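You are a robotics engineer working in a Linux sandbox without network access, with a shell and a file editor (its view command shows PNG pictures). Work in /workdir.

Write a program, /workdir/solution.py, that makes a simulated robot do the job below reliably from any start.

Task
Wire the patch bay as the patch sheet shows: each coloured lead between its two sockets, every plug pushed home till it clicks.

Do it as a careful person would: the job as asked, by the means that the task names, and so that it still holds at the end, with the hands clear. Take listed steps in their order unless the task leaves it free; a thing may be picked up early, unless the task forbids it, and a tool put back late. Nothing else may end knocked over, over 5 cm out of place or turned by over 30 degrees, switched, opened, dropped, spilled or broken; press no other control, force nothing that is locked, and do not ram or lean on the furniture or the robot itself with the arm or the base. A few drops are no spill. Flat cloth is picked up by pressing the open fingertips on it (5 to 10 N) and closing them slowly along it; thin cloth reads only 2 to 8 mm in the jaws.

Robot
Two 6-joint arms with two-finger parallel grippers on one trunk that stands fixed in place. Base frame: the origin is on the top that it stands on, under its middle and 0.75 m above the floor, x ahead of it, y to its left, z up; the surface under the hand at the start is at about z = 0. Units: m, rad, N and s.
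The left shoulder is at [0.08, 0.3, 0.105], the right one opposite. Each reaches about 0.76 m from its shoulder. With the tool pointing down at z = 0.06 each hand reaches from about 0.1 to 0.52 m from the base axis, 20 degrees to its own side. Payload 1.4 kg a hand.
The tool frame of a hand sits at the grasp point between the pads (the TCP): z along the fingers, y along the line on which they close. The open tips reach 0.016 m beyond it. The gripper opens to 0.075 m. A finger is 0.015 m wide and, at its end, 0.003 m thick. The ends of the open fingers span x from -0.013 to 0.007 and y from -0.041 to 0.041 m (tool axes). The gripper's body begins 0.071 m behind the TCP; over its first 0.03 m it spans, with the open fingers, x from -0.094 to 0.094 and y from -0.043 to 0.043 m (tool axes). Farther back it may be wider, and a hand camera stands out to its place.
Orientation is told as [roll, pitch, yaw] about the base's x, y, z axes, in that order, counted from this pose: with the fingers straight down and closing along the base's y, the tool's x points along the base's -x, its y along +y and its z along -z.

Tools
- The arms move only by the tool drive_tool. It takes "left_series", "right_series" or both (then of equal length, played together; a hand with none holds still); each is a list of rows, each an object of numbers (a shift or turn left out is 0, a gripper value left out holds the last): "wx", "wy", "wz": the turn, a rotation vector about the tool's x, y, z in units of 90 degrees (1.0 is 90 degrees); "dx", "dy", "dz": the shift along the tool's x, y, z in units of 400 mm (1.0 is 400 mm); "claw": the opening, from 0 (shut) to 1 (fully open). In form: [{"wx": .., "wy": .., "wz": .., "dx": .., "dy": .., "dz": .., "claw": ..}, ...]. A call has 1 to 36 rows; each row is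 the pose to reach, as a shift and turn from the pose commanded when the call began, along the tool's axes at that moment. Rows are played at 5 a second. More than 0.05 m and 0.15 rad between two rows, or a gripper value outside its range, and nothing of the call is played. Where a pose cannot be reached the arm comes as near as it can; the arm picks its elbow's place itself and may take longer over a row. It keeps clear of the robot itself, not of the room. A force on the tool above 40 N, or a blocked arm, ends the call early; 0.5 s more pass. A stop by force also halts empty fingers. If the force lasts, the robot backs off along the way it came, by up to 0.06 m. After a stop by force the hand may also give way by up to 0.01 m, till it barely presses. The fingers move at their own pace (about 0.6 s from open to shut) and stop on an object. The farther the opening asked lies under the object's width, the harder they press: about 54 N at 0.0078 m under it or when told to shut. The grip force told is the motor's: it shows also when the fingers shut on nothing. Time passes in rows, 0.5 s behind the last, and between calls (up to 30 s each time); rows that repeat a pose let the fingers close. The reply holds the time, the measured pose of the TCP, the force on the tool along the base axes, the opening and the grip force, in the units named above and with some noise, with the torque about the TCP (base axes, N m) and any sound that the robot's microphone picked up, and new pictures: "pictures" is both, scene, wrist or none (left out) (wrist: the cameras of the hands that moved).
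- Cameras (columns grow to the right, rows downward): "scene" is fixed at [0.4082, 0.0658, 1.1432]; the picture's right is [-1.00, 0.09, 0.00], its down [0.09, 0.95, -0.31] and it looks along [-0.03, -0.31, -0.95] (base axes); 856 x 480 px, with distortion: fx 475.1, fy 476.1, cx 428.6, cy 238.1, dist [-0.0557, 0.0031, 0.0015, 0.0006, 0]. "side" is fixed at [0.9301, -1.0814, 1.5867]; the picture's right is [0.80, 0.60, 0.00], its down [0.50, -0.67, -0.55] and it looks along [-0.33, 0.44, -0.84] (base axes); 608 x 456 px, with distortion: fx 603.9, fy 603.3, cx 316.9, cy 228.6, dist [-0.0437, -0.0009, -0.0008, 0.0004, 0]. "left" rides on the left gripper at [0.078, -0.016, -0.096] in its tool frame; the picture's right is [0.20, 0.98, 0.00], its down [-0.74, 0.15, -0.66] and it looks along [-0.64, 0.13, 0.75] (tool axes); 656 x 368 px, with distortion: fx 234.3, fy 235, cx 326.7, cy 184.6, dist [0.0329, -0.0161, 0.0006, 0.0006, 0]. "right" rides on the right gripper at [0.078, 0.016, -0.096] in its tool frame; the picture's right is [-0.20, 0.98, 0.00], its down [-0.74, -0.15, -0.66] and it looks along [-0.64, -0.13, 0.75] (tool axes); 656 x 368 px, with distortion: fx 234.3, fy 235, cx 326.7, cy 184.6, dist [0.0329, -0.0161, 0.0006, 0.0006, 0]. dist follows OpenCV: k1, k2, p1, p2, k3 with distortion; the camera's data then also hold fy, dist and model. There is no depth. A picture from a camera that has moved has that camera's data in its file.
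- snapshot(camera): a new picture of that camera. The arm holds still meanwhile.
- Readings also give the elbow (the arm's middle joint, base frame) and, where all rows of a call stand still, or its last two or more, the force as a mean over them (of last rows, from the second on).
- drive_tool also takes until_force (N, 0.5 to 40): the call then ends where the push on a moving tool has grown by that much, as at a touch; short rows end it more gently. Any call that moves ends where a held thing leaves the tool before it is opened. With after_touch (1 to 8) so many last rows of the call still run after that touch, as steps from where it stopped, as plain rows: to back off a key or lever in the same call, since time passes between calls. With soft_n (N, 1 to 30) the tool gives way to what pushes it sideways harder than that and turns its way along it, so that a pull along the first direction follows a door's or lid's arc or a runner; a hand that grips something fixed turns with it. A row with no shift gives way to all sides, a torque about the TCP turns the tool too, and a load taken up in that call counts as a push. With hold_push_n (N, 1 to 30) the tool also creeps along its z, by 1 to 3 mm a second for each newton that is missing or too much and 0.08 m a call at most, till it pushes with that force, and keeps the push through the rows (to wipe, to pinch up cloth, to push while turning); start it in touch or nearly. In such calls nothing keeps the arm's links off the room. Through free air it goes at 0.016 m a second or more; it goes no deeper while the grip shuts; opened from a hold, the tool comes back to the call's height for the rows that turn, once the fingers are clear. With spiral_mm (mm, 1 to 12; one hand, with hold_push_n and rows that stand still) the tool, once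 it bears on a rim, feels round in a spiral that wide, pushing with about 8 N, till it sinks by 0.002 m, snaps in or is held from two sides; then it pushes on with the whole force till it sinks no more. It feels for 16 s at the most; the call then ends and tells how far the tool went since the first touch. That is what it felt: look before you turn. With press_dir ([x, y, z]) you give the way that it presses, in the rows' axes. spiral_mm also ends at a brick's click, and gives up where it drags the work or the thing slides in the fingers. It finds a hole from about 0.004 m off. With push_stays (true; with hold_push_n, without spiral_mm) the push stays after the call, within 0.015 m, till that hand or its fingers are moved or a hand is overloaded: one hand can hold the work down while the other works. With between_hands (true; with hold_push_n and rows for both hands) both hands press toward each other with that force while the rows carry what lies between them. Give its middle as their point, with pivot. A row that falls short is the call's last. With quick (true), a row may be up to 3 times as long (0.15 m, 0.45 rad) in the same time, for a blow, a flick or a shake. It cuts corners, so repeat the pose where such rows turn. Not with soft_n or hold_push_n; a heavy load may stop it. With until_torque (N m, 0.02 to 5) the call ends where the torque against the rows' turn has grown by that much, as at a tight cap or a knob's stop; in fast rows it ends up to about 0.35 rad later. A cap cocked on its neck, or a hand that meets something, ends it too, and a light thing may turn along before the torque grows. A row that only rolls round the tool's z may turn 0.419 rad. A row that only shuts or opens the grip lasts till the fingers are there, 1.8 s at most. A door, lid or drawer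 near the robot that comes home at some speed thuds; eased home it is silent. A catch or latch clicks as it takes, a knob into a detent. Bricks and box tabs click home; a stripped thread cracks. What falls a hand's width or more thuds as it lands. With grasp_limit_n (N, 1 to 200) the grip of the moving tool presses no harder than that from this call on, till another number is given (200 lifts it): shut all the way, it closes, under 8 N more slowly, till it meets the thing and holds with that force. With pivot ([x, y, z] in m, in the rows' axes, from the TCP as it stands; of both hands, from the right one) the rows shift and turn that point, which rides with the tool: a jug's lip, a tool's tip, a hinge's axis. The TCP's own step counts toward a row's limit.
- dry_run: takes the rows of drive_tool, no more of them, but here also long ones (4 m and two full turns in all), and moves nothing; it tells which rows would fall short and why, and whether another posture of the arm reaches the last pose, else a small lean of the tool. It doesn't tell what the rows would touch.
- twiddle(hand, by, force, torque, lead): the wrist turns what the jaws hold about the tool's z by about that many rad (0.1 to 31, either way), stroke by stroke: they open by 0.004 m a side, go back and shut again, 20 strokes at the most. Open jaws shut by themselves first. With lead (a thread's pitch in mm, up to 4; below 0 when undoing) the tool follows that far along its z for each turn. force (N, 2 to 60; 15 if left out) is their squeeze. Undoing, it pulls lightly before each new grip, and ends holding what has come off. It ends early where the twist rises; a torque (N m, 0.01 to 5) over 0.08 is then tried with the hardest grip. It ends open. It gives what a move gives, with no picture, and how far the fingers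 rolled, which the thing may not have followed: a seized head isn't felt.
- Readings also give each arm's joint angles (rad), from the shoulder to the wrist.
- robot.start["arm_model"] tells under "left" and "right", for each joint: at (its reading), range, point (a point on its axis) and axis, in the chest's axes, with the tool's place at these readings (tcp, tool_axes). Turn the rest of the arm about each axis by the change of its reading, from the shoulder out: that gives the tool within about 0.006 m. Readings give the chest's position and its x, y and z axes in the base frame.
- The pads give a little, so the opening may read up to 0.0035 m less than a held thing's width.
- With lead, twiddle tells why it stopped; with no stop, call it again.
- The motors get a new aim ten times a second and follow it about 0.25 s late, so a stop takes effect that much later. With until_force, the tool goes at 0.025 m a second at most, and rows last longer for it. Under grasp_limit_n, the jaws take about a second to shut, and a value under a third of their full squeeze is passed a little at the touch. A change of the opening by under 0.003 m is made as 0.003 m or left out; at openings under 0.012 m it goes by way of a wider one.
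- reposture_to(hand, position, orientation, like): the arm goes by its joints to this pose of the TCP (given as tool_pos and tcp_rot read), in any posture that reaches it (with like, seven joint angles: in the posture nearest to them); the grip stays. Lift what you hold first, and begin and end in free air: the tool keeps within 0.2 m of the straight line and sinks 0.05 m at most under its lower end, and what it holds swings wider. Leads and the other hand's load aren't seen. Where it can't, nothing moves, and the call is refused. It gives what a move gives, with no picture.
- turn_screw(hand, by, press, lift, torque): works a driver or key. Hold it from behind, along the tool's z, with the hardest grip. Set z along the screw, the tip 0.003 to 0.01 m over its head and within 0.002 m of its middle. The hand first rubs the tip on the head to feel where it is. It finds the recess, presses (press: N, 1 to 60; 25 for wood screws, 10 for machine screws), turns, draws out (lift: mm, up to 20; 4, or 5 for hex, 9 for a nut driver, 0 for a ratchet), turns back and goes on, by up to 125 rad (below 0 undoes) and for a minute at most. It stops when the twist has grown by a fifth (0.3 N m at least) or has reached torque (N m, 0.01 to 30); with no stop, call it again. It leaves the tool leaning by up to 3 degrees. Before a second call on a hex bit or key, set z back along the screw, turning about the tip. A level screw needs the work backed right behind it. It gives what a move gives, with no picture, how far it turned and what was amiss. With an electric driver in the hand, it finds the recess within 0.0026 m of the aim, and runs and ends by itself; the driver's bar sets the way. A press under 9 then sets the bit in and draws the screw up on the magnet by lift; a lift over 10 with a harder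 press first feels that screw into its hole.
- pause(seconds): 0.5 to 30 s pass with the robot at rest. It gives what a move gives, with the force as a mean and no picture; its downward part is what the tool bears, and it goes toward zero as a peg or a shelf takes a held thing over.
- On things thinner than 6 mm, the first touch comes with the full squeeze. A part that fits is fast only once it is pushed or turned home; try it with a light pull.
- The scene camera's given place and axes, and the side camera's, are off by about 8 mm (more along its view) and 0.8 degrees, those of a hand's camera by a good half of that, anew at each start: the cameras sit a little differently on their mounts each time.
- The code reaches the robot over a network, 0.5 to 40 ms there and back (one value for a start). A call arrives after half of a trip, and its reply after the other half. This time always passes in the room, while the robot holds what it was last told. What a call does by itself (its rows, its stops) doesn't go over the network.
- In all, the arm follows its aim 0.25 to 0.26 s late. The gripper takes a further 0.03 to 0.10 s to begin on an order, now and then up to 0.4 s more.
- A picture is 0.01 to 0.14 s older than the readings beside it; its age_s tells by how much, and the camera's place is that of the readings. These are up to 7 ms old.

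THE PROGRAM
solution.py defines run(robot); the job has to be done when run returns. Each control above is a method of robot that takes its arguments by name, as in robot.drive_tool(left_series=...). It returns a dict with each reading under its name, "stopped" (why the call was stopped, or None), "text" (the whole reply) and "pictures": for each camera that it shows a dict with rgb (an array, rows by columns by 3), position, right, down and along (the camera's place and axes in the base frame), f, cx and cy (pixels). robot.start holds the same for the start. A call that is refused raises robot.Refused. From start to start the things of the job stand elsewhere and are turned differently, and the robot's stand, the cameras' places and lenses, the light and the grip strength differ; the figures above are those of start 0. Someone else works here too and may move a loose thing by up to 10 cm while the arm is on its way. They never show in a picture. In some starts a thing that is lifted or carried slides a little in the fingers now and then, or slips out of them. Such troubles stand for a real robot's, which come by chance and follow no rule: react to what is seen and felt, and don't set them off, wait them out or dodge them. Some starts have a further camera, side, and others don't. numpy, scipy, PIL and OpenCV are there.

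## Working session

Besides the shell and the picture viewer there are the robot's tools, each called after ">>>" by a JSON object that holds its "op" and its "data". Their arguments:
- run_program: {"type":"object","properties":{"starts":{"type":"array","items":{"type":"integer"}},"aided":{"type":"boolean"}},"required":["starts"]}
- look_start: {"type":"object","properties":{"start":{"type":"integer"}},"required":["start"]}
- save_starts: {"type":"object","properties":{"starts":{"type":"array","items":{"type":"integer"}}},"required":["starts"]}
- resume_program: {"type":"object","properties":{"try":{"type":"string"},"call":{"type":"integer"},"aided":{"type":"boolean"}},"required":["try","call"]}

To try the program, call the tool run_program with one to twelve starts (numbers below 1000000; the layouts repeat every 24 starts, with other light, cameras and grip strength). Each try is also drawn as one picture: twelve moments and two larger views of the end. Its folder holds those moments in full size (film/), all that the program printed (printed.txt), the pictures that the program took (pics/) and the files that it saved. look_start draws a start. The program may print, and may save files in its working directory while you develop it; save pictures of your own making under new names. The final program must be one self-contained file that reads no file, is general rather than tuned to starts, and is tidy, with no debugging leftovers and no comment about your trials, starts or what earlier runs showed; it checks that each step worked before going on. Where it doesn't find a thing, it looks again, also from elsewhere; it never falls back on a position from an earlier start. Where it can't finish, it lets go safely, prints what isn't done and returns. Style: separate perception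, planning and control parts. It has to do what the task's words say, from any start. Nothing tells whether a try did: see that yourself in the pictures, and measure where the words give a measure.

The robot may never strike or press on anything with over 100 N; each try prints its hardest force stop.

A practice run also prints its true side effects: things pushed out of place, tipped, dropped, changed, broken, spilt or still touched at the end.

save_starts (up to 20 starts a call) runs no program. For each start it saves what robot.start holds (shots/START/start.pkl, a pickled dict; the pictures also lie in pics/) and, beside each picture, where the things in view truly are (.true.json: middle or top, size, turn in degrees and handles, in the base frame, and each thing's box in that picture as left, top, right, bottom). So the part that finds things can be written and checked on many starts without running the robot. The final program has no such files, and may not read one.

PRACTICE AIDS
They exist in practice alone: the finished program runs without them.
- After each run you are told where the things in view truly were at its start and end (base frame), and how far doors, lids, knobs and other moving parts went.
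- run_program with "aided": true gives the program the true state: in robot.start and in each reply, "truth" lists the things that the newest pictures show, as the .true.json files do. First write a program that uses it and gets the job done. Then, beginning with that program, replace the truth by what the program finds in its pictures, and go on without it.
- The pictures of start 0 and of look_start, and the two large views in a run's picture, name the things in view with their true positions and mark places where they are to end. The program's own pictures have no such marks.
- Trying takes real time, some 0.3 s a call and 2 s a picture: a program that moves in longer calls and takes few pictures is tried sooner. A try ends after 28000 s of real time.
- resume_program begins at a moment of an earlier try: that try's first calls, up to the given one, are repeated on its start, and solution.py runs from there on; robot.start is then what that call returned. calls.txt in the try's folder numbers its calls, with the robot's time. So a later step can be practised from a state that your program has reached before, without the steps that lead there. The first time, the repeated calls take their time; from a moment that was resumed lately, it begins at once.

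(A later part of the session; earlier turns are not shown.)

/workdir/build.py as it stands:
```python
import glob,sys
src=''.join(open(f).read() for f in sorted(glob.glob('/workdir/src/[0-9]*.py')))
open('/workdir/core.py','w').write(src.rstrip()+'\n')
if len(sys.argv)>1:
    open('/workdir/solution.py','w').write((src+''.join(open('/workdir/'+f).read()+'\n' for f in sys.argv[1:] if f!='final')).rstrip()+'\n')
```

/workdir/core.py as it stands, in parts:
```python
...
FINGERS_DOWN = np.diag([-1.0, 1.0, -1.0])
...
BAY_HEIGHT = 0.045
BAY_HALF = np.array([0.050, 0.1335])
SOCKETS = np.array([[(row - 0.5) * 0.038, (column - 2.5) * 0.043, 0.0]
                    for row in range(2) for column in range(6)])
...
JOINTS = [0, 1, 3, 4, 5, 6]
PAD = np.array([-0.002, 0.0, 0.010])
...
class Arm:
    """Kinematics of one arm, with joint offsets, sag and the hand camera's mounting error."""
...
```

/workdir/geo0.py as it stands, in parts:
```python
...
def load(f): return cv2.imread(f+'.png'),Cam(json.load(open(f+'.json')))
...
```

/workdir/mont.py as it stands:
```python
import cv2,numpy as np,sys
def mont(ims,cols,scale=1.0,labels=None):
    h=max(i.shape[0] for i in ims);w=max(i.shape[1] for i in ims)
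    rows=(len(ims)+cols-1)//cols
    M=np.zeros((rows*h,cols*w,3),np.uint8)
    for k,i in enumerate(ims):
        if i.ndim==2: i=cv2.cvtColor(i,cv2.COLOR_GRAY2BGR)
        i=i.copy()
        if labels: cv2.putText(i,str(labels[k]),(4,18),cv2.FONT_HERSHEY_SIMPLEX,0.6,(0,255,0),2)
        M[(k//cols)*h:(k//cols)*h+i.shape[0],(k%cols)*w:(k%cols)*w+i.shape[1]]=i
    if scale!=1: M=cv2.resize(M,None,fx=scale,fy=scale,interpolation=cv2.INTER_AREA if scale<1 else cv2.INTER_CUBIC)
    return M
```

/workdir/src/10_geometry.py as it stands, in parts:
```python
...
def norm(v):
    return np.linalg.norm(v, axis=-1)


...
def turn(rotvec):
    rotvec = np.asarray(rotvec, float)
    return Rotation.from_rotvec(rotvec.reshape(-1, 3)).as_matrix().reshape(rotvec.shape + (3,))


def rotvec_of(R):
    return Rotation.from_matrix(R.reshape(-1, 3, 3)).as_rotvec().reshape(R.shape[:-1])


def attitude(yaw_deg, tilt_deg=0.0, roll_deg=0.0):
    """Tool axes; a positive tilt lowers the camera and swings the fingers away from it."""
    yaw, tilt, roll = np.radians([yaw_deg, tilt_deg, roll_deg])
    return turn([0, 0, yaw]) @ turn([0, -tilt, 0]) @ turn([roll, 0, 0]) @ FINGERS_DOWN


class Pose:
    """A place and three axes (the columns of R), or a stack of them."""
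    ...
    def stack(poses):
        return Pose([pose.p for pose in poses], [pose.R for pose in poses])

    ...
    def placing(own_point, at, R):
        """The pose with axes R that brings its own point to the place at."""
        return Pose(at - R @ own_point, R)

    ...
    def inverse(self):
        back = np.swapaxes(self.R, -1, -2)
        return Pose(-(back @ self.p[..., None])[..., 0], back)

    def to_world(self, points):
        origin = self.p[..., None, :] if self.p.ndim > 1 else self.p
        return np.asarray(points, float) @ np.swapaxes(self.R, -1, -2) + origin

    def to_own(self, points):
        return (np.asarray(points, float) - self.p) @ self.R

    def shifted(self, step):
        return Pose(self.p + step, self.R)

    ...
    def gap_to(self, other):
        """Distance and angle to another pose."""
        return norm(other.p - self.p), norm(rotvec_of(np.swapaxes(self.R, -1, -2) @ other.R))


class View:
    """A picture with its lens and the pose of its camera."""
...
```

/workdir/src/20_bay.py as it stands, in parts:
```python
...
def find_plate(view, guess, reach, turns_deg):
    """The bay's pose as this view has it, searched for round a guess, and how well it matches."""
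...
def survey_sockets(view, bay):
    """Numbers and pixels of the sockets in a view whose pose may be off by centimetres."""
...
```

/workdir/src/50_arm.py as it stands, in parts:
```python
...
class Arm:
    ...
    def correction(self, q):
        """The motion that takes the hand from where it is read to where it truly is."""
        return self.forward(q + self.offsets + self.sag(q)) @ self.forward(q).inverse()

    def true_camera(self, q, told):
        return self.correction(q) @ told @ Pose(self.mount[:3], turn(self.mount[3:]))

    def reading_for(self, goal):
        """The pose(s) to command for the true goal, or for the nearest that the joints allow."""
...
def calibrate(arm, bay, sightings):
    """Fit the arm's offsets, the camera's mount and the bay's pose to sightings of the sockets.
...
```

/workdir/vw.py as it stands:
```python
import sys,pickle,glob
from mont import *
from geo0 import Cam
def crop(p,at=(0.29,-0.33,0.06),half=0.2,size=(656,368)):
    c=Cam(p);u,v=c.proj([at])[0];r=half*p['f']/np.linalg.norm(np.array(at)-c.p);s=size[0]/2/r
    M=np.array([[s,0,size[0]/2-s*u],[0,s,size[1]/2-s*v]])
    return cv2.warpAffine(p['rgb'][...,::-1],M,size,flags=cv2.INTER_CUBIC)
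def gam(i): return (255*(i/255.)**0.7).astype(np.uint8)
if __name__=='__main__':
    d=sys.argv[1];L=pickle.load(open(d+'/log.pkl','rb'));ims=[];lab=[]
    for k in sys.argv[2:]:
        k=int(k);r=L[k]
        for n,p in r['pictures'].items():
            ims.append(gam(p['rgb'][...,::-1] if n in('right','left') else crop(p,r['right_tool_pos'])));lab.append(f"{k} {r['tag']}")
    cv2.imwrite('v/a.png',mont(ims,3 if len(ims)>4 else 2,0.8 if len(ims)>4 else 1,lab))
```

View /workdir/runs/005_start0/film.png

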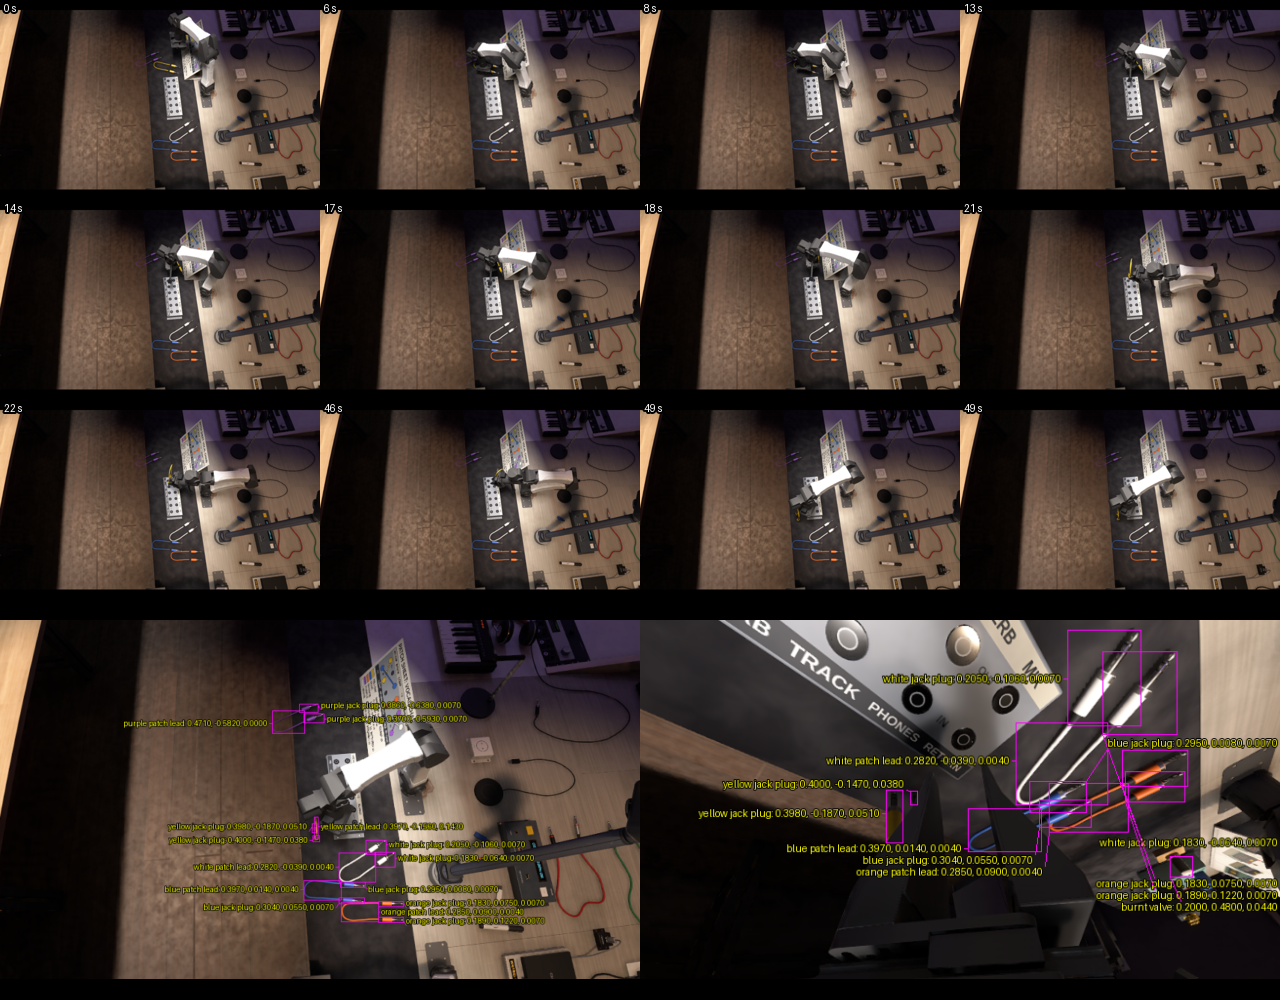

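```bash
cd /workdir; python3 -c "
import pickle
L=pickle.load(open('runs/005_start0/log.pkl','rb'))
for i,r in enumerate(L): print(i,r['tag'],list(r['pictures']))
print(L[-4]['text'])
print(L[0]['arm_model']['right'])
"; python3 vw.py runs/005_start0 10 12; cat runs/005_start0/printed.txt | tail -20
```

```text
0 start ['scene', 'right', 'left', 'side']
1 up []
2 over ['right']
3 over ['right']
4 down ['right']
5 grip ['scene', 'right']
6 lift []
7 turn ['scene', 'right']
8 wall ['scene', 'right']
9 arc ['scene', 'right']
10 arc ['scene', 'right']
11 lift ['scene', 'right']
12 above ['scene', 'right']
13 above ['scene', 'right']
14 touch ['right']
15 spiral ['scene', 'right']
16 open []
17 away ['scene', 'right']
18 away ['scene', 'right']
clock: 42.9
left_tool_pos: [0.3971, 0.2968, 0.1098]
left_tcp_rot: [-0.003, 0.022, 0.0]
left_force: [0.5, 0.5, -0.4]
left_mean force: [0.02, 0.02, 0.05]
left_wrist_torque: [-0.01, -0.01, 0.03]
left_width: 0.075
left_grasp_force: 0.0
left_joint angles: [0.007, 0.449, 0.0, 1.337, 1.379, 1.567, 0.007]
left_elbow: [0.195, 0.2989, 0.3431]
right_tool_pos: [0.3166, -0.3555, 0.0875]
right_tcp_rot: [0.29, -1.29, -0.623]
right_force: [-0.7, 1.0, 5.2]
right_mean force: [-0.66, 0.47, 6.15]
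right_wrist_torque: [0.01, -0.18, 0.02]
right_width: 0.0127
right_grasp_force: 54.6
right_joint angles: [-0.103, -1.005, 0.0, 3.025, -0.175, 1.784, 0.141]
right_elbow: [-0.1419, -0.2789, 0.247]
right hand out of reach, approached as far as the arm can: row 11 (row 11: joint 3 at its end (1 is at the shoulder); short by 0.0 m and 0.0 rad)
right joints allow a turn about the tool's z of: [0.0, -0.349]
the right tool went since the first touch: [0.0031, -0.0007, -0.0024]
chest position: [-0.0001, -0.0001, 0.105]
chest axes: [[1.0, 0.0, 0.0001], [0.0, 1.0, -0.0001], [-0.0001, 0.0001, 1.0]]
{'at': [-1.08647, 0.37193, 0.0, 1.41337, 1.34321, 1.58214, -1.08088], 'range': [[-2.58309, 3.01942], [-1.53589, 2.05949], [0.0, 0.0], [0.03491, 3.05433], [-1.53589, 1.53589], [0.03491, 3.10669], [-2.05949, 2.05949]], 'point': [[0.06, -0.3, -0.0409], [0.0693, -0.3177, 0.0], [0.0693, -0.3177, 0.0], [0.114, -0.4026, 0.246], [0.2314, -0.6257, 0.2525], [0.2503, -0.6615, 0.179], [0.2317, -0.6272, 0.1432]], 'axis': [[0.0, 0.0, 1.0], [0.885, 0.4657, 0.0], [0.0, 0.0, 0.0], [0.885, 0.4657, 0.0], [0.885, 0.4657, 0.0], [-0.4656, 0.8849, -0.0132], [-0.0039, -0.0169, -0.9999]], 'slides': [False, False, False, False, False, False, False], 'tcp': [0.1872, -0.6292, 0.0124], 'tool_axes': [[-1.0, 0.0056, 0.0038], [0.0056, 0.9998, -0.0169], [-0.0039, -0.0169, -0.9999]]}
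```

View /workdir/v/a.png

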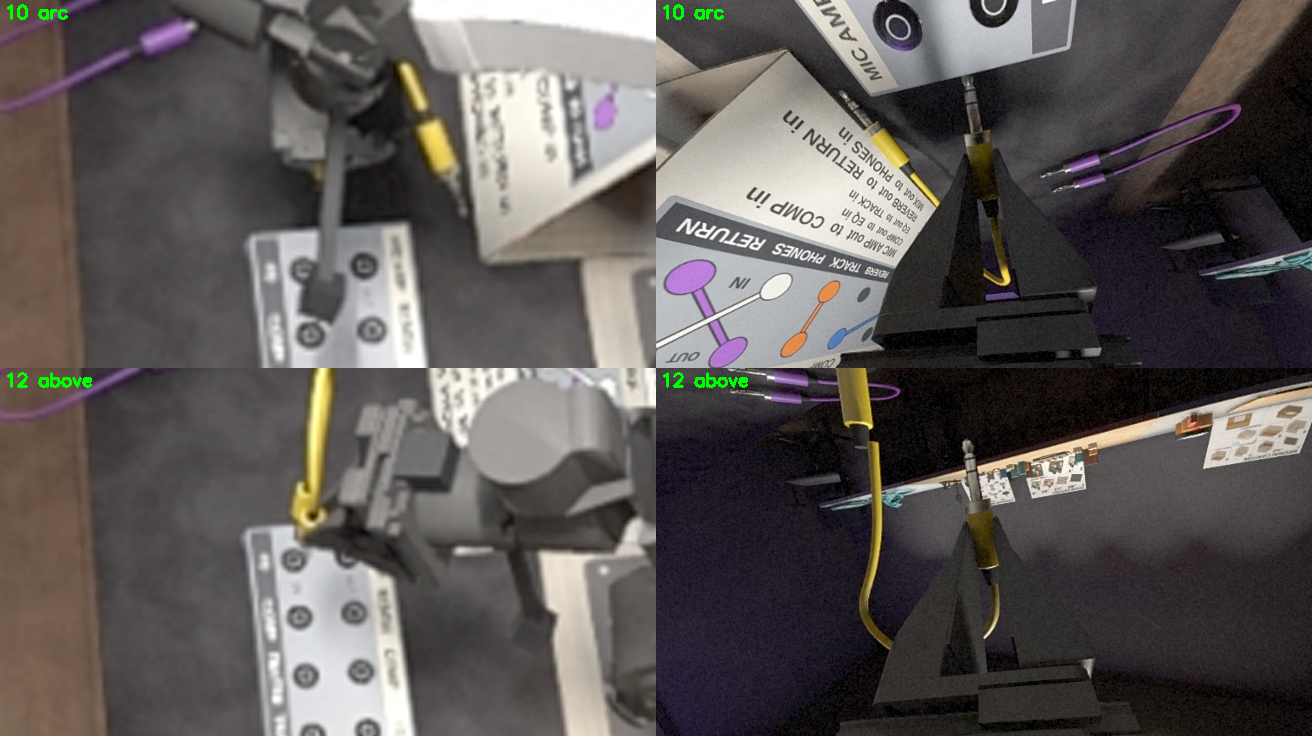

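```bash
cd /workdir; cat > src/70_hand.py <<'EOF'
# =============================================================================
# Control: one hand
# =============================================================================

class Trouble(Exception):
    """A step did not work out."""


def interpolate(start, goals, step, angle_step):
    """Poses that lead from the start through the goals in steps no longer than given."""
    poses = []
    for goal in goals:
        distance, angle = start.gap_to(goal)
        count = max(1, int(np.ceil(max(distance / step, angle / angle_step))))
        swing = rotvec_of(start.R.T @ goal.R)
        poses += [Pose(start.p + part * (goal.p - start.p), start.R @ turn(part * swing))
                  for part in np.arange(1, count + 1) / count]
        start = goal
    return poses


class Hand:
    """Drives one arm. Goals are true poses of the tool; the arm model turns them into commands."""

    MOST_ROWS = 36

    def __init__(self, robot, side):
        self.robot, self.side = robot, side
        self.arm = Arm(robot.start, side)
        self.reply = robot.start
        self.command = self.reading

    def read(self, name):
        return self.reply[f"{self.side}_{name}"]

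    @property
    def angles(self):
        return np.array(self.read("joint angles"))[JOINTS]

    @property
    def reading(self):
        return Pose(self.read("tool_pos"), Rotation.from_euler("xyz", self.read("tcp_rot")).as_matrix() @ FINGERS_DOWN)

    @property
    def pose(self):
        """Where the tool truly is."""
        return self.arm.correction(self.angles) @ self.reading

    @property
    def aim(self):
        """Where the tool would truly come to rest in free air."""
        return self.arm.correction(self.angles) @ self.command

    @property
    def width(self):
        return self.read("width")

    def move(self, *goals, step=0.04, angle_step=0.13, rest=0, claw=None, **options):
        """Go through the goals, then rest for some rows. Tells whether no stop came between."""
        path = interpolate(self.aim, goals, step, angle_step) if goals else []
        readings = list(self.arm.reading_for(Pose.stack(path))) if path else []
        readings = interpolate(self.command, readings, 0.048, 0.145) if path else [self.command]
        readings += readings[-1:] * rest
        pictures = options.pop("pictures", "none")
        while readings:
            part, readings = readings[:self.MOST_ROWS], readings[self.MOST_ROWS:]
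            if not self.play(part, claw, pictures="none" if readings else pictures, **options):
                return False
        return True

    def play(self, readings, claw, **options):
        rows = []
        for reading in readings:
            own = self.command.inverse() @ reading
            values = np.concatenate([own.p / 0.4, rotvec_of(own.R) / (np.pi / 2)])
            rows.append(dict(zip(("dx", "dy", "dz", "wx", "wy", "wz"), values.tolist())))
            if claw is not None:
                rows[-1]["claw"] = float(claw)
        self.reply = self.robot.drive_tool(**{f"{self.side}_series": rows}, **options)
        whole = not self.reply["stopped"] and "out of reach" not in self.reply["text"]
        if whole:
            self.command = readings[-1]
        else:
            line = Pose.stack(interpolate(self.command, readings, 0.0003, 0.01))
            distance, angle = line.gap_to(self.reading)
            self.command = line[np.argmin(distance + 0.05 * angle)]
        return whole

    def view(self):
        """The hand camera's picture of the last move, with the camera's true pose."""
        view = View(self.reply["pictures"][self.side])
        view.told, view.angles = view.pose, self.angles
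        view.pose = self.arm.true_camera(view.angles, view.told)
        view.tool = self.pose
        return view


EOF
cat > dev.py <<'EOF'
# ---- development harness (not part of the final program)
import pickle, time, os, copy
np.set_printoptions(precision=4,suppress=True,linewidth=170)
KEYS=('clock','left_','right_','chest ')
def extra(r): return ' | '.join(l for l in r['text'].split('\n') if not l.startswith(KEYS) and 'joints allow' not in l)
LOG=[];STATE={};TAG=['']
def say(*a):
    with open('trace.txt','a') as f: print(*a,file=f)
def tag(t): TAG[0]=t
def dump(): pickle.dump(LOG,open('log.pkl','wb'))
def axis(t):
    y=np.radians(t['yaw']);k=np.radians(t['tilt'])
    return np.array([-np.sin(y)*np.sin(k),np.cos(y)*np.sin(k),-np.cos(k)])
def plugs_of(r,col): return [(np.array(t['centre']),axis(t)) for t in r.get('truth',[]) if t['name']==col+' jack plug']
def ypr(R):
    a=Rotation.from_matrix(R@FINGERS_DOWN).as_euler('ZYX',degrees=True);return np.array([a[0],-a[1],a[2]]).round(1)
_play=Hand.play
def play(self,readings,claw,**o):
    t=time.time();ok=_play(self,readings,claw,**o);r=self.reply
    LOG.append(dict(r,tag=TAG[0],side=self.side,cmd=(self.command.p,self.command.R),cal=(self.arm.offsets.copy(),self.arm.mount.copy()),state=copy.deepcopy(STATE)))
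    P=self.pose
    say(f"{len(LOG)-1} [{TAG[0]}] t={r['clock']:.1f} p={(P.p*1000).round(1)} {ypr(P.R)} e={((self.reading.p-self.command.p)*1000).round(1)} {np.degrees(rotvec_of(self.reading.R@self.command.R.T)).round(1)} F={self.read('force')} w={self.width} g={self.read('grasp_force')} {extra(r)[:200]}".replace('stopped in row','STOP').replace("the force on the tool changed by as much as was asked; the commanded pose now lies on the row's line, as far along as the tool got",''))
    return ok
Hand.play=play
def inhand(h,col,quiet=False):
    P=h.pose;L=sorted(plugs_of(h.reply,col),key=lambda t:norm(t[0]-P.p));c,d=L[0]
    co,do=P.to_own(c),P.R.T@d
    if not quiet: say('     inhand',(co*1000).round(1),do.round(2),'theta',np.degrees(np.arctan2(do[0],do[2])).round(1),'tip',((c+.0385*d)*1000).round(0),*[f"other c={(a*1000).round(0)} d={b.round(2)}" for a,b in L[1:]])
    return co,do
def showplugs(h,col): say('     ',col,*[f"c={(a*1000).round(0)} d={b.round(2)}" for a,b in plugs_of(h.reply,col)])
def resume(robot,run,call):
    """state after call number `call` (1-based) of the run whose log holds all calls"""
    L=pickle.load(open(f'/workdir/runs/{run}/log.pkl','rb'));LOG.extend(L[:call+1])
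    now=robot.start;h=Hand.__new__(Hand);h.robot=robot;h.side='right';h.arm=Arm(L[0],'right');h.reply=now
    r=L[call];h.command=Pose(*r['cmd']);h.arm.offsets,h.arm.mount=r['cal'];STATE.update(r['state'])
    say('resumed',now['clock'],r['clock'])
    if 'truth' not in now or not now['truth']: h.reply=dict(now,truth=r.get('truth',[]))
    return h
def getbay(): return Pose(*STATE['bay'])
def dev_calibrate(robot,h):
    bay,_=find_plate(View(robot.start['pictures']['scene']),Pose([0.3,-0.25,BAY_HEIGHT]),0.2,range(-30,31,3))
    S=[];tag('cal')
    h.move(Pose([0.30,h.pose.p[1],0.13],attitude(0,5)))
    for x,y,z,yaw,tilt,roll in ((0.02,0,0.14,0,5,0),(0.02,-0.07,0.11,40,5,0),(-0.01,-0.05,0.09,0,20,15),(-0.01,0.05,0.09,0,20,-15),(0.02,0.07,0.11,-40,5,0)):
        h.move(Pose(bay.p*[1,1,0]+[x,y,z],attitude(yaw,tilt,roll)),rest=1,pictures='wrist',claw=1)
        v=h.view();f=survey_sockets(v,bay)
        if f:
            S.append((v.angles,v.told,v,*f));b2,e=calibrate(h.arm,bay,S)
            say('   n',len(f[0]),b2.p,round(e,2),np.degrees(h.arm.offsets).round(1),(h.arm.mount[:3]*1e3).round(1),np.degrees(h.arm.mount[3:]).round(1))
    STATE['bay']=(b2.p,b2.R)
    return b2
def run(robot):
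    if 'arm_model' in robot.start and robot.start['clock']==0: LOG.append(dict(robot.start,tag='start'))
    try: main(robot)
    finally: dump()
EOF
cat > e5.py <<'EOF'
def main(robot):
    h=Hand(robot,'right');bay=dev_calibrate(robot,h)
    c,d=max(plugs_of(robot.start,'yellow'),key=lambda t:t[0][1])
    g=c-0.014*d;yaw=np.degrees(np.arctan2(-d[1],-d[0]));R=attitude(yaw,-12)
    tag('over');h.move(Pose.placing(PAD,g+[0,0,0.07],R),claw=0.45)
    h.move(Pose.placing(PAD,g+[0,0,0.012],R),rest=1,pictures='wrist')
    tag('down');h.move(Pose.placing(PAD,g+[0,0,-0.012],R),step=0.003,until_force=4)
    tag('grip');h.move(h.aim.shifted([0,0,0.001]),claw=0,rest=5,grasp_limit_n=12,pictures='wrist');inhand(h,'yellow')
    R=attitude(-90,35)
    tag('lift');h.move(Pose([0.27,-0.49,0.05],attitude(-20,0)),Pose([0.29,-0.48,0.075],R),pictures='both');c,d=inhand(h,'yellow')
    tip=c+0.0385*d
    wall=bay.to_world([0,-BAY_HALF[1],-0.015])
    tag('wall');h.move(Pose.placing(tip,wall-[0,0.004,0],R),claw=0,grasp_limit_n=1,rest=2,pictures='both');inhand(h,'yellow')
    piv=np.array([-0.002,0,0.010]);L=norm(tip-piv);e0=np.arcsin(-(R@d)[2])
    for k in range(1,6):
        e=e0+(np.radians(88)-e0)*min(1,k/3);R=attitude(-90,35-max(0,k-1)*5)
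        tag('arc');h.move(Pose.placing(piv,wall+[0,0.004+0.002*k,0]+L*np.array([0,-np.cos(e),np.sin(e)]),R),step=0.005,pictures='wrist');inhand(h,'yellow')
    tag('back');h.move(h.pose.shifted([0,-0.006,0]),step=0.005,pictures='wrist');inhand(h,'yellow')
    h.move(claw=0,grasp_limit_n=200,rest=2,pictures='wrist');inhand(h,'yellow')
    tag('up');h.move(h.aim.shifted([0,-0.005,0.05]),pictures='both');inhand(h,'yellow')
EOF
python3 build.py dev.py e5.py
```

```text
(no output)
```

>>> {"op": "run_program", "data": {"starts": [0], "aided": true}}

```text
start 0: the program ran to its end; ended at 33 s after 20 calls; force stops 0; side effects: pb yellow lead b is still touched; pb yellow lead is still touched; picture: runs/007_start0/film.png
truly, at the start (base frame, m): purple patch lead middle [0.471, -0.582, 0.0]; purple jack plug middle [0.386, -0.638, 0.007], turned 109.0 degrees; purple jack plug middle [0.37, -0.593, 0.007], turned 109.0 degrees; yellow patch lead middle [0.346, -0.536, 0.004]; yellow jack plug middle [0.245, -0.524, 0.007], turned 69.0 degrees; yellow jack plug middle [0.262, -0.479, 0.007], turned 70.0 degrees; white patch lead middle [0.282, -0.039, 0.004]; white jack plug middle [0.205, -0.106, 0.007], turned 118.0 degrees; white jack plug middle [0.183, -0.064, 0.007], turned 118.0 degrees; blue patch lead middle [0.397, 0.014, 0.004]; blue jack plug middle [0.295, 0.008, 0.007], turned 80.0 degrees; blue jack plug middle [0.304, 0.055, 0.007], turned 79.0 degrees; orange patch lead middle [0.285, 0.09, 0.004]; orange jack plug middle [0.183, 0.075, 0.007], turned 83.0 degrees; orange jack plug middle [0.189, 0.122, 0.007], turned 83.0 degrees; patch sheet middle [0.11, -0.58, 0.107], turned 89.0 degrees
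truly, at the end (base frame, m): purple patch lead middle [0.471, -0.582, 0.0]; purple jack plug middle [0.386, -0.638, 0.007], turned 109.0 degrees; purple jack plug middle [0.37, -0.593, 0.007], turned 109.0 degrees; yellow patch lead middle [0.274, -0.477, 0.175]; yellow jack plug middle [0.26, -0.475, 0.056], turned 59.0 degrees; yellow jack plug middle [0.29, -0.432, 0.115], turned 8.0 degrees; white patch lead middle [0.282, -0.039, 0.004]; white jack plug middle [0.205, -0.106, 0.007], turned 118.0 degrees; white jack plug middle [0.183, -0.064, 0.007], turned 118.0 degrees; blue patch lead middle [0.397, 0.014, 0.004]; blue jack plug middle [0.295, 0.008, 0.007], turned 80.0 degrees; blue jack plug middle [0.304, 0.055, 0.007], turned 79.0 degrees; orange patch lead middle [0.285, 0.09, 0.004]; orange jack plug middle [0.183, 0.075, 0.007], turned 83.0 degrees; orange jack plug middle [0.189, 0.122, 0.007], turned 83.0 degrees; patch sheet middle [0.11, -0.58, 0.107], turned 89.0 degrees
```

```bash
cd /workdir; cat runs/007_start0/trace.txt; cat runs/007_start0/calls.txt | cut -c1-150 | head -30; python3 vw.py runs/007_start0 11 20
```

```text
1 [cal] t=1.6 p=[ 300.1 -626.2  131.6] [ 0.3  4.8 -0.2] e=[0.2 1.4 1.6] [-0.3  0.2  0.3] F=[-3.5, 3.6, -3.1] w=0.075 g=0.0 
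2 [cal] t=4.2 p=[ 313.4 -304.8  140.3] [0.5 4.9 0.4] e=[1.5 1.2 0.3] [0.4 0.1 0.6] F=[-1.1, -0.4, -0.7] w=0.075 g=0.0 
   n 7 [ 0.2847 -0.2898  0.045 ] 0.14 [-0.   0.1  0.  -0.7 -0.2 -0.4] [-0.6 -0.6  1.1] [-0.  0.  0.]
3 [cal] t=6.3 p=[ 311.4 -376.4  110.4] [39.9  4.7 -0.2] e=[-0.6 -0.5  0.4] [-0.4  0.1 -0.1] F=[0.7, -0.7, -0.2] w=0.075 g=0.1 
   n 11 [ 0.2924 -0.2906  0.045 ] 0.27 [-0.  -0.1  0.  -1.  -0.  -1.1] [1.1 2.3 4.9] [-0.2  0.2  0. ]
4 [cal] t=8.5 p=[ 282.  -356.6   89.4] [ 0.4 19.8 14.8] e=[-0.1 -0.5 -0.6] [-0.1  0.2  0.4] F=[0.7, -0.2, 0.3] w=0.075 g=0.0 
   n 11 [ 0.2896 -0.2893  0.045 ] 0.35 [-0.  -0.6  0.1 -0.6 -0.1 -1. ] [1.9 0.9 5.7] [-0.2  0.1 -0. ]
5 [cal] t=10.6 p=[ 279.1 -255.9   87.9] [ -0.1  20.1 -15.1] e=[-2.9  0.1 -2. ] [-0.1 -0.1 -0.1] F=[-1.2, -0.2, -1.5] w=0.075 g=0.2 
   n 12 [ 0.2912 -0.2908  0.045 ] 0.33 [-0.  -0.3 -0.5 -0.3  0.2 -1. ] [ 1.3 -0.3  6.3] [-0.3  0.2  0.1]
6 [cal] t=12.7 p=[ 311.2 -235.   109.8] [-39.4   5.2  -0.1] e=[-0.9  0.9 -0.2] [-0.2 -0.1  0.6] F=[-0.7, 1.2, -0.2] w=0.075 g=0.0 
   n 7 [ 0.2927 -0.2916  0.045 ] 0.37 [-0.  -0.3 -0.8 -0.2 -0.  -1.5] [ 0.2 -1.2  7.8] [-0.3  0.3  0.1]
7 [over] t=14.9 p=[ 275.9 -484.6   85.1] [-20.3 -11.5  -0.1] e=[ 0.6 -0.7 -2.1] [-0.3 -0.5 -0.3] F=[-1.1, 1.0, -0.5] w=0.0333 g=0.1 
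8 [over] t=16.0 p=[ 275.  -483.5   29.1] [-20.2 -11.4  -0.1] e=[-0.3  0.4 -0.2] [-0.3 -0.5 -0.2] F=[-0.8, -0.4, 0.2] w=0.0333 g=0.0 
9 [down] t=18.0 p=[ 274.6 -483.5   20.8] [-20.2 -11.8  -0.1] e=[-0.7  0.5 -0.1] [-0.1 -0.1 -0.2] F=[-1.6, 1.2, -0.3] w=0.0333 g=0.0 STOP 7 (right hand): 
10 [grip] t=19.7 p=[ 273.6 -484.7   21.2] [-20.2 -11.9  -0. ] e=[-1.8 -0.7 -0.7] [ 0.  -0.1 -0.2] F=[1.8, -1.0, 0.3] w=0.0131 g=14.9 
     inhand [10.   2.3 16.6] [0.98 0.01 0.21] theta 78.1 tip [ 226. -464.    7.] other c=[ 245. -524.    7.] d=[-0.93  0.36 -0.  ]
11 [lift] t=22.9 p=[ 290.7 -480.2   73.6] [-89.9  34.8   0.1] e=[ 0.7 -0.1 -1.4] [ 0.2 -0.1  0.2] F=[1.5, -1.8, -0.3] w=0.0131 g=14.4 
     inhand [10.2 -2.7 14.4] [0.98 0.01 0.19] theta 78.8 tip [ 288. -453.   28.] other c=[ 209. -517.    9.] d=[-0.7   0.7  -0.16]
12 [wall] t=24.1 p=[ 293.3 -455.3   74.7] [-89.9  34.7  -0.3] e=[-1.6  0.6 -0.8] [ 0.3  0.3 -0. ] F=[-3.2, 0.2, -1.7] w=0.0135 g=5.3 
     inhand [10.3 -3.2 14.4] [0.98 0.01 0.18] theta 79.7 tip [ 290. -428.   30.] other c=[ 205. -485.   20.] d=[-0.59  0.63 -0.5 ]
13 [arc] t=25.6 p=[ 293.1 -443.1   82.1] [-90.6  36.4   0.1] e=[ 0.5 -5.8  0.5] [-1.4 -0.1 -0.5] F=[-2.7, -1.5, -1.0] w=0.0137 g=4.7 
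     inhand [ 9.  -3.1 17.1] [0.93 0.   0.37] theta 68.4 tip [ 290. -426.   30.] other c=[ 208. -480.   20.] d=[-0.68  0.55 -0.48]
14 [arc] t=27.3 p=[ 292.4 -429.2   87. ] [-90.2  31.7   0. ] e=[-0.2 -4.7 -0.1] [-1.7  0.  -0.2] F=[-0.7, -0.7, -1.0] w=0.0137 g=4.3 
     inhand [ 6.1 -3.4 20.9] [ 0.69 -0.03  0.72] theta 43.5 tip [ 288. -427.   28.] other c=[ 204. -460.   36.] d=[-0.21  0.33 -0.92]
15 [arc] t=28.4 p=[ 292.7 -416.4   90.2] [-90.1  26.9  -0.2] e=[ 0.1 -5.6  0.7] [-1.9  0.2 -0.2] F=[-0.1, -1.0, -0.9] w=0.0137 g=4.0 
     inhand [ 2.8 -2.6 22.4] [ 0.58 -0.02  0.81] theta 35.8 tip [ 289. -418.   31.] other c=[ 210. -455.   36.] d=[-0.26  0.26 -0.93]
16 [arc] t=29.2 p=[ 292.6 -415.9   90.5] [-90.6  22.4   0.2] e=[-0.  -6.4  0.4] [-2.4 -0.1 -0.6] F=[-0.1, 0.0, -0.6] w=0.0137 g=4.4 
     inhand [ 0.7 -2.6 22.9] [ 0.55 -0.03  0.84] theta 33.3 tip [ 289. -417.   31.] other c=[ 209. -456.   36.] d=[-0.26  0.26 -0.93]
17 [arc] t=29.9 p=[ 292.6 -415.2   91. ] [-90.7  17.5   0.3] e=[ 0.  -6.9  0.4] [-2.6 -0.3 -0.6] F=[-0.5, -1.0, -1.0] w=0.0137 g=4.4 
     inhand [-0.9 -2.6 23.3] [ 0.51 -0.04  0.86] theta 30.4 tip [ 289. -414.   31.] other c=[ 208. -458.   36.] d=[-0.26  0.26 -0.93]
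18 [back] t=31.1 p=[ 291.1 -420.8   89.9] [-90.6  17.7  -0.1] e=[-1.6  0.4 -1.1] [-0.2  0.4 -0.1] F=[0.3, 0.6, -0.9] w=0.0137 g=4.0 
     inhand [ 1.7 -2.1 22.4] [ 0.49 -0.03  0.87] theta 29.6 tip [ 288. -418.   30.] other c=[ 208. -458.   36.] d=[-0.26  0.26 -0.93]
19 [back] t=32.3 p=[ 292.  -420.5   89.9] [-90.6  17.9   0.1] e=[-0.7  0.7 -1.1] [-0.3  0.3 -0. ] F=[0.8, -1.0, 0.0] w=0.0127 g=53.8 
     inhand [ 0.8 -3.  23.8] [ 0.5  -0.03  0.87] theta 29.7 tip [ 288. -419.   29.] other c=[ 207. -454.   34.] d=[-0.38  0.33 -0.87]
20 [up] t=33.2 p=[ 292.3 -425.3  137.8] [-90.8  17.8   0.2] e=[-0.4  0.9 -3.2] [-0.2  0.2 -0.1] F=[-1.3, 0.5, -1.9] w=0.0127 g=54.4 
     inhand [ 0.5 -2.3 23.7] [ 0.49 -0.03  0.87] theta 29.6 tip [ 289. -424.   77.] other c=[ 266. -479.   55.] d=[-0.12  0.07 -0.99]
1 1.6 s drive_tool
2 4.2 s drive_tool
3 6.3 s drive_tool
4 8.5 s drive_tool
5 10.6 s drive_tool
6 12.7 s drive_tool
7 14.9 s drive_tool
8 16.0 s drive_tool
9 18.0 s drive_tool
10 19.7 s drive_tool
11 22.9 s drive_tool
12 24.1 s drive_tool
13 25.6 s drive_tool
14 27.3 s drive_tool
15 28.4 s drive_tool
16 29.2 s drive_tool
17 29.9 s drive_tool
18 31.1 s drive_tool
19 32.3 s drive_tool
20 33.2 s drive_tool
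```

View /workdir/v/a.png

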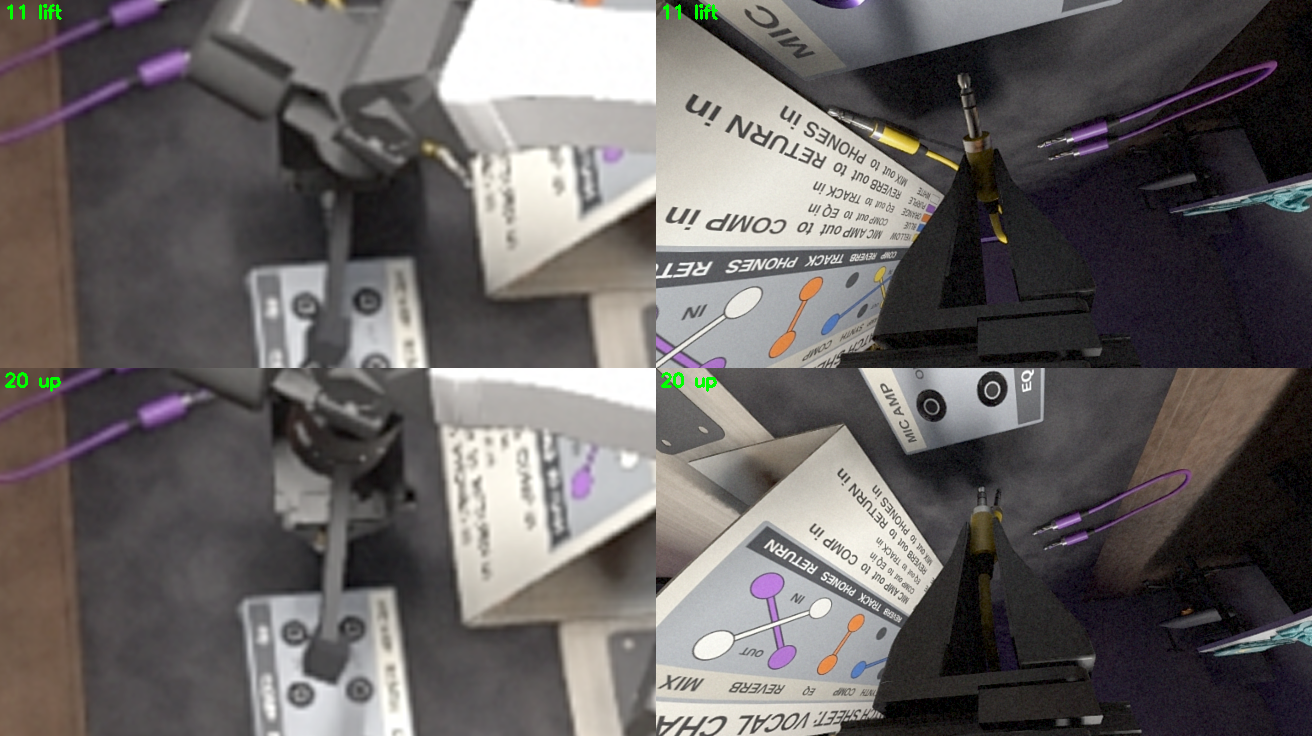

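```bash
cd /workdir; cat > vz.py <<'EOF'
import sys,pickle
from mont import *
def gam(i): return (255*(i/255.)**0.7).astype(np.uint8)
d=sys.argv[1];L=pickle.load(open(d+'/log.pkl','rb'));ims=[];lab=[]
for k in sys.argv[2:]:
    r=L[int(k)];p=r['pictures']['right']
    ims.append(cv2.resize(gam(p['rgb'][20:220,220:420,::-1]),None,fx=2.5,fy=2.5,interpolation=cv2.INTER_CUBIC));lab.append(f"{k} {r['tag']}")
cv2.imwrite('v/a.png',mont(ims,3,1,lab))
EOF
python3 vz.py runs/007_start0 12 13 14 15 17 19
```

```text
(no output)
```

View /workdir/v/a.png

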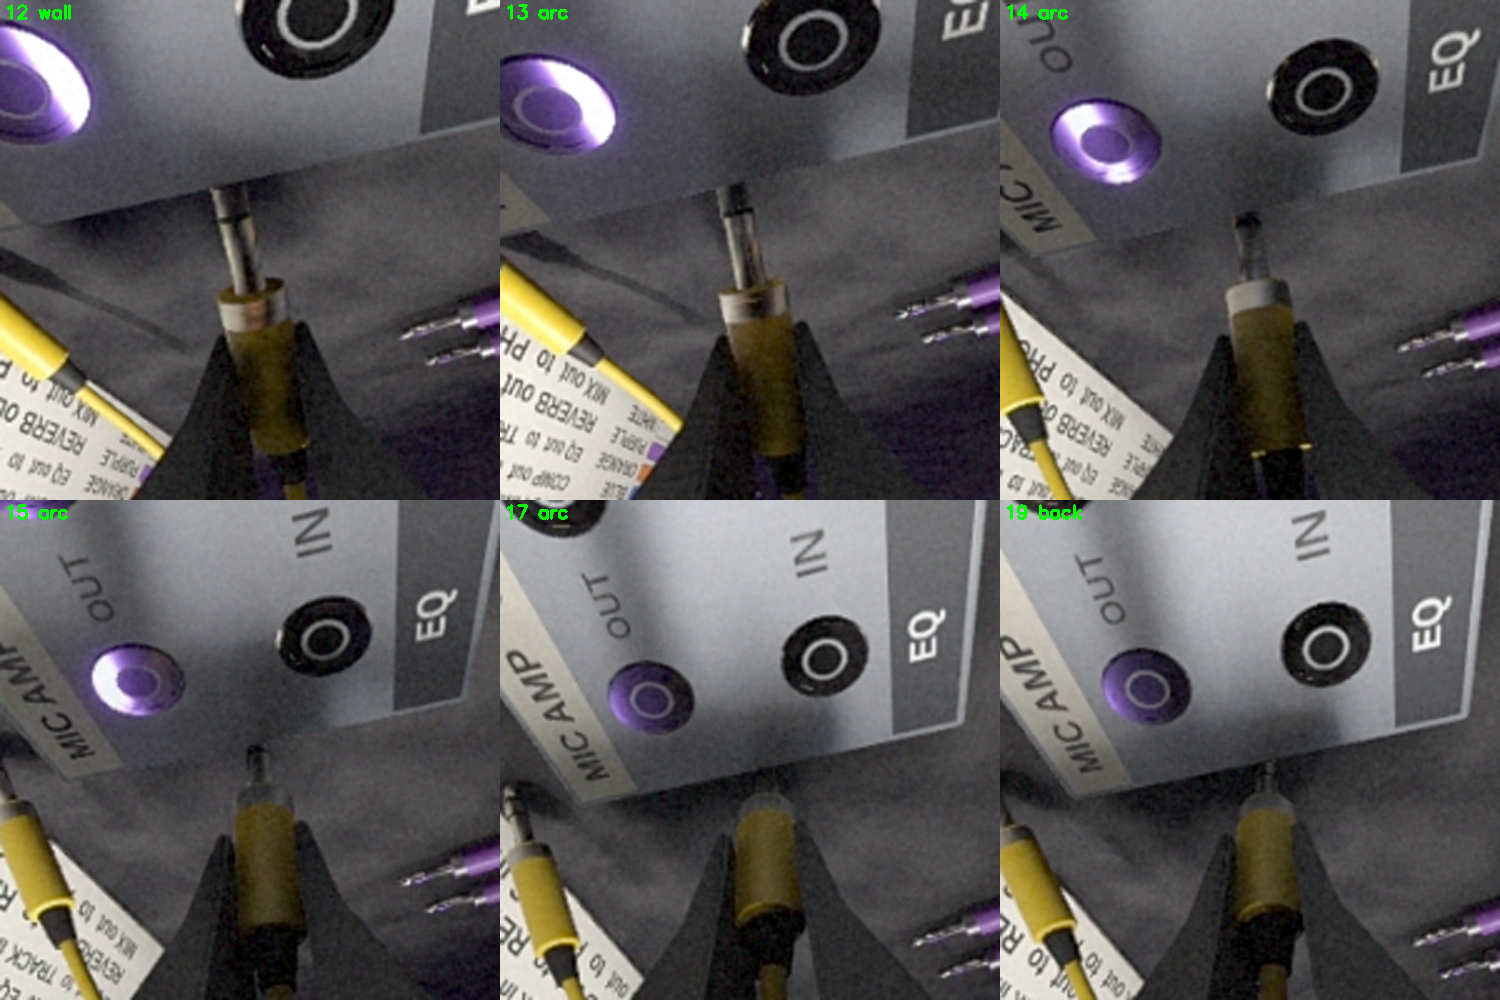

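```bash
cd /workdir; cat >> dev.py <<'EOF'
def tr(h,col):
    P=h.pose;T=sorted([t for t in h.reply.get('truth',[]) if t['name']==col+' jack plug'],key=lambda t:norm(np.array(t['centre'])-P.p))
    if T: say('     own',(P.to_own(T[0]['centre'])*1000).round(1),*[f"c={(np.array(t['centre'])*1000).round(0)} yaw={t['yaw']} tilt={t['tilt']}" for t in T])
    return [np.array(t['centre']) for t in T]
EOF
cat > e6.py <<'EOF'
def main(robot):
    h=resume(robot,'007_start0',15);bay=getbay()
    tag('back');h.move(h.pose.shifted([0,-0.006,0]),step=0.005)
    h.move(claw=0,grasp_limit_n=200,rest=2)
    tag('up');h.move(h.aim.shifted([0,-0.005,0.075]),pictures='wrist');tr(h,'yellow')
    R=attitude(0,18);s=bay.to_world(SOCKETS[7])
    h.move(Pose([0.30,-0.43,0.19],R),pictures='both');c=tr(h,'yellow')[0]
    tip=h.pose.to_own(c)+0.0385*np.array([np.sin(.31),0,np.cos(.31)])
    tag('above');h.move(Pose.placing(tip,s+[0,0,0.09],R),pictures='wrist');tr(h,'yellow')
    h.move(Pose.placing(tip,s+[0,0,0.008],R),rest=1,pictures='both');c=tr(h,'yellow')[0]
    e=s-c;e[2]=0;say('  err',e)
    h.move(h.aim.shifted(e),rest=1,pictures='wrist');tr(h,'yellow')
    tag('down');h.move(h.aim.shifted([0,0,-0.02]),step=0.003,until_force=4,pictures='wrist');tr(h,'yellow')
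    h.move(h.aim.shifted([0,0,-0.012]),step=0.003,until_force=8,pictures='wrist');tr(h,'yellow')
    h.move(h.aim.shifted([0,0,-0.012]),step=0.003,until_force=15,pictures='both');tr(h,'yellow')
EOF
python3 build.py dev.py e6.py
```

```text
(no output)
```

>>> {"op": "resume_program", "data": {"try": "007_start0", "call": 15, "aided": true}}

```text
start 0: the program ran to its end; ended at 43 s after 10 calls; force stops 0; side effects: pb yellow lead b is still touched; pb yellow lead is still touched; picture: runs/008_start0/film.png
truly, at the start (base frame, m): purple patch lead middle [0.471, -0.582, 0.0]; purple jack plug middle [0.386, -0.638, 0.007], turned 109.0 degrees; purple jack plug middle [0.37, -0.593, 0.007], turned 109.0 degrees; yellow patch lead middle [0.346, -0.536, 0.004]; yellow jack plug middle [0.245, -0.524, 0.007], turned 69.0 degrees; yellow jack plug middle [0.262, -0.479, 0.007], turned 70.0 degrees; white patch lead middle [0.282, -0.039, 0.004]; white jack plug middle [0.205, -0.106, 0.007], turned 118.0 degrees; white jack plug middle [0.183, -0.064, 0.007], turned 118.0 degrees; blue patch lead middle [0.397, 0.014, 0.004]; blue jack plug middle [0.295, 0.008, 0.007], turned 80.0 degrees; blue jack plug middle [0.304, 0.055, 0.007], turned 79.0 degrees; orange patch lead middle [0.285, 0.09, 0.004]; orange jack plug middle [0.183, 0.075, 0.007], turned 83.0 degrees; orange jack plug middle [0.189, 0.122, 0.007], turned 83.0 degrees; patch sheet middle [0.11, -0.58, 0.107], turned 89.0 degrees
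truly, at the end (base frame, m): purple patch lead middle [0.471, -0.582, 0.0]; purple jack plug middle [0.386, -0.638, 0.007], turned 109.0 degrees; purple jack plug middle [0.37, -0.593, 0.007], turned 109.0 degrees; yellow patch lead middle [0.361, -0.378, 0.15]; yellow jack plug middle [0.351, -0.395, 0.038], turned 137.0 degrees; yellow jack plug middle [0.312, -0.355, 0.084], turned 99.0 degrees; white patch lead middle [0.282, -0.039, 0.004]; white jack plug middle [0.205, -0.106, 0.007], turned 118.0 degrees; white jack plug middle [0.183, -0.064, 0.007], turned 118.0 degrees; blue patch lead middle [0.397, 0.014, 0.004]; blue jack plug middle [0.295, 0.008, 0.007], turned 80.0 degrees; blue jack plug middle [0.304, 0.055, 0.007], turned 79.0 degrees; orange patch lead middle [0.285, 0.09, 0.004]; orange jack plug middle [0.183, 0.075, 0.007], turned 83.0 degrees; orange jack plug middle [0.189, 0.122, 0.007], turned 83.0 degrees; burnt valve middle [0.2, 0.48, 0.044], turned 90.0 degrees
```

```bash
cd /workdir; cat runs/008_start0/trace.txt; cat runs/008_start0/calls.txt | tail -4; python3 vw.py runs/008_start0 19 21 25
```

```text
resumed 28.4 28.4
16 [back] t=29.6 p=[ 291.5 -420.7   89.8] [-90.   26.9  -0.6] e=[-1.4  1.9 -0.3] [ 0.1  0.4 -0.1] F=[0.9, -0.6, -0.7] w=0.0137 g=4.8 
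17 [back] t=30.8 p=[ 291.6 -421.2   89.7] [-90.1  26.8  -0.5] e=[-1.3  1.4 -0.4] [ 0.2  0.3 -0.1] F=[0.1, -0.7, -0.8] w=0.0127 g=54.3 
18 [up] t=31.7 p=[ 294.4 -423.8  163.3] [-90.4  27.   -0.1] e=[ 1.4  3.7 -1.8] [-0.1 -0.1 -0.2] F=[-2.2, 0.7, -2.2] w=0.0127 g=54.0 
     own [ 3.3 -2.3 22.3] c=[ 292. -431.  142.] yaw=9.0 tilt=9 c=[ 243. -467.   97.] yaw=47.0 tilt=8
19 [up] t=34.9 p=[ 299.1 -429.4  187.4] [-0.3 17.6  0.2] e=[-1.   0.6 -2.6] [ 0.2  0.4 -0.2] F=[-0.5, 0.8, -1.0] w=0.0127 g=53.7 
     own [ 4.   0.4 22.2] c=[ 302. -429.  165.] yaw=99.0 tilt=1 c=[ 344. -452.  110.] yaw=138.0 tilt=12
20 [above] t=35.9 p=[ 309.3 -357.4  194.1] [ 0.1 17.8  0.4] e=[ 0.8 -0.9 -1.7] [0.4 0.2 0.2] F=[1.7, -0.9, 1.6] w=0.0127 g=54.0 
     own [ 4.1  0.2 21.9] c=[ 312. -357.  172.] yaw=99.0 tilt=1 c=[ 375. -354.  115.] yaw=141.0 tilt=16
21 [above] t=37.2 p=[ 306.3 -355.1  113.5] [ 0.2 17.6  0.2] e=[-2.2  1.4 -0.4] [0.2 0.4 0.2] F=[1.1, -1.0, -0.5] w=0.0127 g=54.2 
     own [ 4.2  0.  22.3] c=[ 309. -355.   91.] yaw=99.0 tilt=0 c=[ 351. -392.   38.] yaw=137.0 tilt=12
  err [ 0.0026 -0.0011  0.    ]
22 [above] t=38.2 p=[ 307.5 -356.   111.6] [ 0.1 17.3  0.3] e=[-3.8  1.6 -2.3] [0.3 0.7 0.1] F=[-0.7, 0.3, -0.9] w=0.0127 g=53.8 
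     own [ 4.1  0.9 21.4] c=[ 310. -355.   90.] yaw=99.0 tilt=0 c=[ 351. -393.   38.] yaw=137.0 tilt=12
23 [down] t=39.9 p=[ 310.4 -356.2  105.3] [ 0.1 18.   0.1] e=[-0.9  1.3 -0.1] [0.1 0.1 0.1] F=[0.5, -0.6, -1.1] w=0.0127 g=53.8 STOP 6 (right hand): 
     own [ 4.1  0.2 21.1] c=[ 313. -356.   84.] yaw=99.0 tilt=1 c=[ 352. -395.   38.] yaw=137.0 tilt=13
24 [down] t=41.3 p=[ 308.9 -356.6  105.1] [-0.1 18.2  0. ] e=[-2.4  0.9  0. ] [ 0.  -0.1 -0.1] F=[-0.1, 0.2, -0.4] w=0.0127 g=54.4 STOP 4 (right hand): 
     own [ 3.6  1.6 21. ] c=[ 312. -355.   84.] yaw=99.0 tilt=1 c=[ 351. -395.   38.] yaw=137.0 tilt=12
25 [down] t=42.6 p=[ 308.7 -356.5  104.6] [-0.1 18.5  0.1] e=[-2.5  0.9 11.5] [ 0.1 -0.4 -0. ] F=[-0.5, 0.7, 9.1] w=0.0127 g=53.8 
     own [ 3.4  1.5 20.6] c=[ 312. -355.   84.] yaw=99.0 tilt=1 c=[ 351. -395.   38.] yaw=137.0 tilt=12
22 38.2 s drive_tool
23 39.9 s drive_tool
24 41.3 s drive_tool
25 42.6 s drive_tool
```

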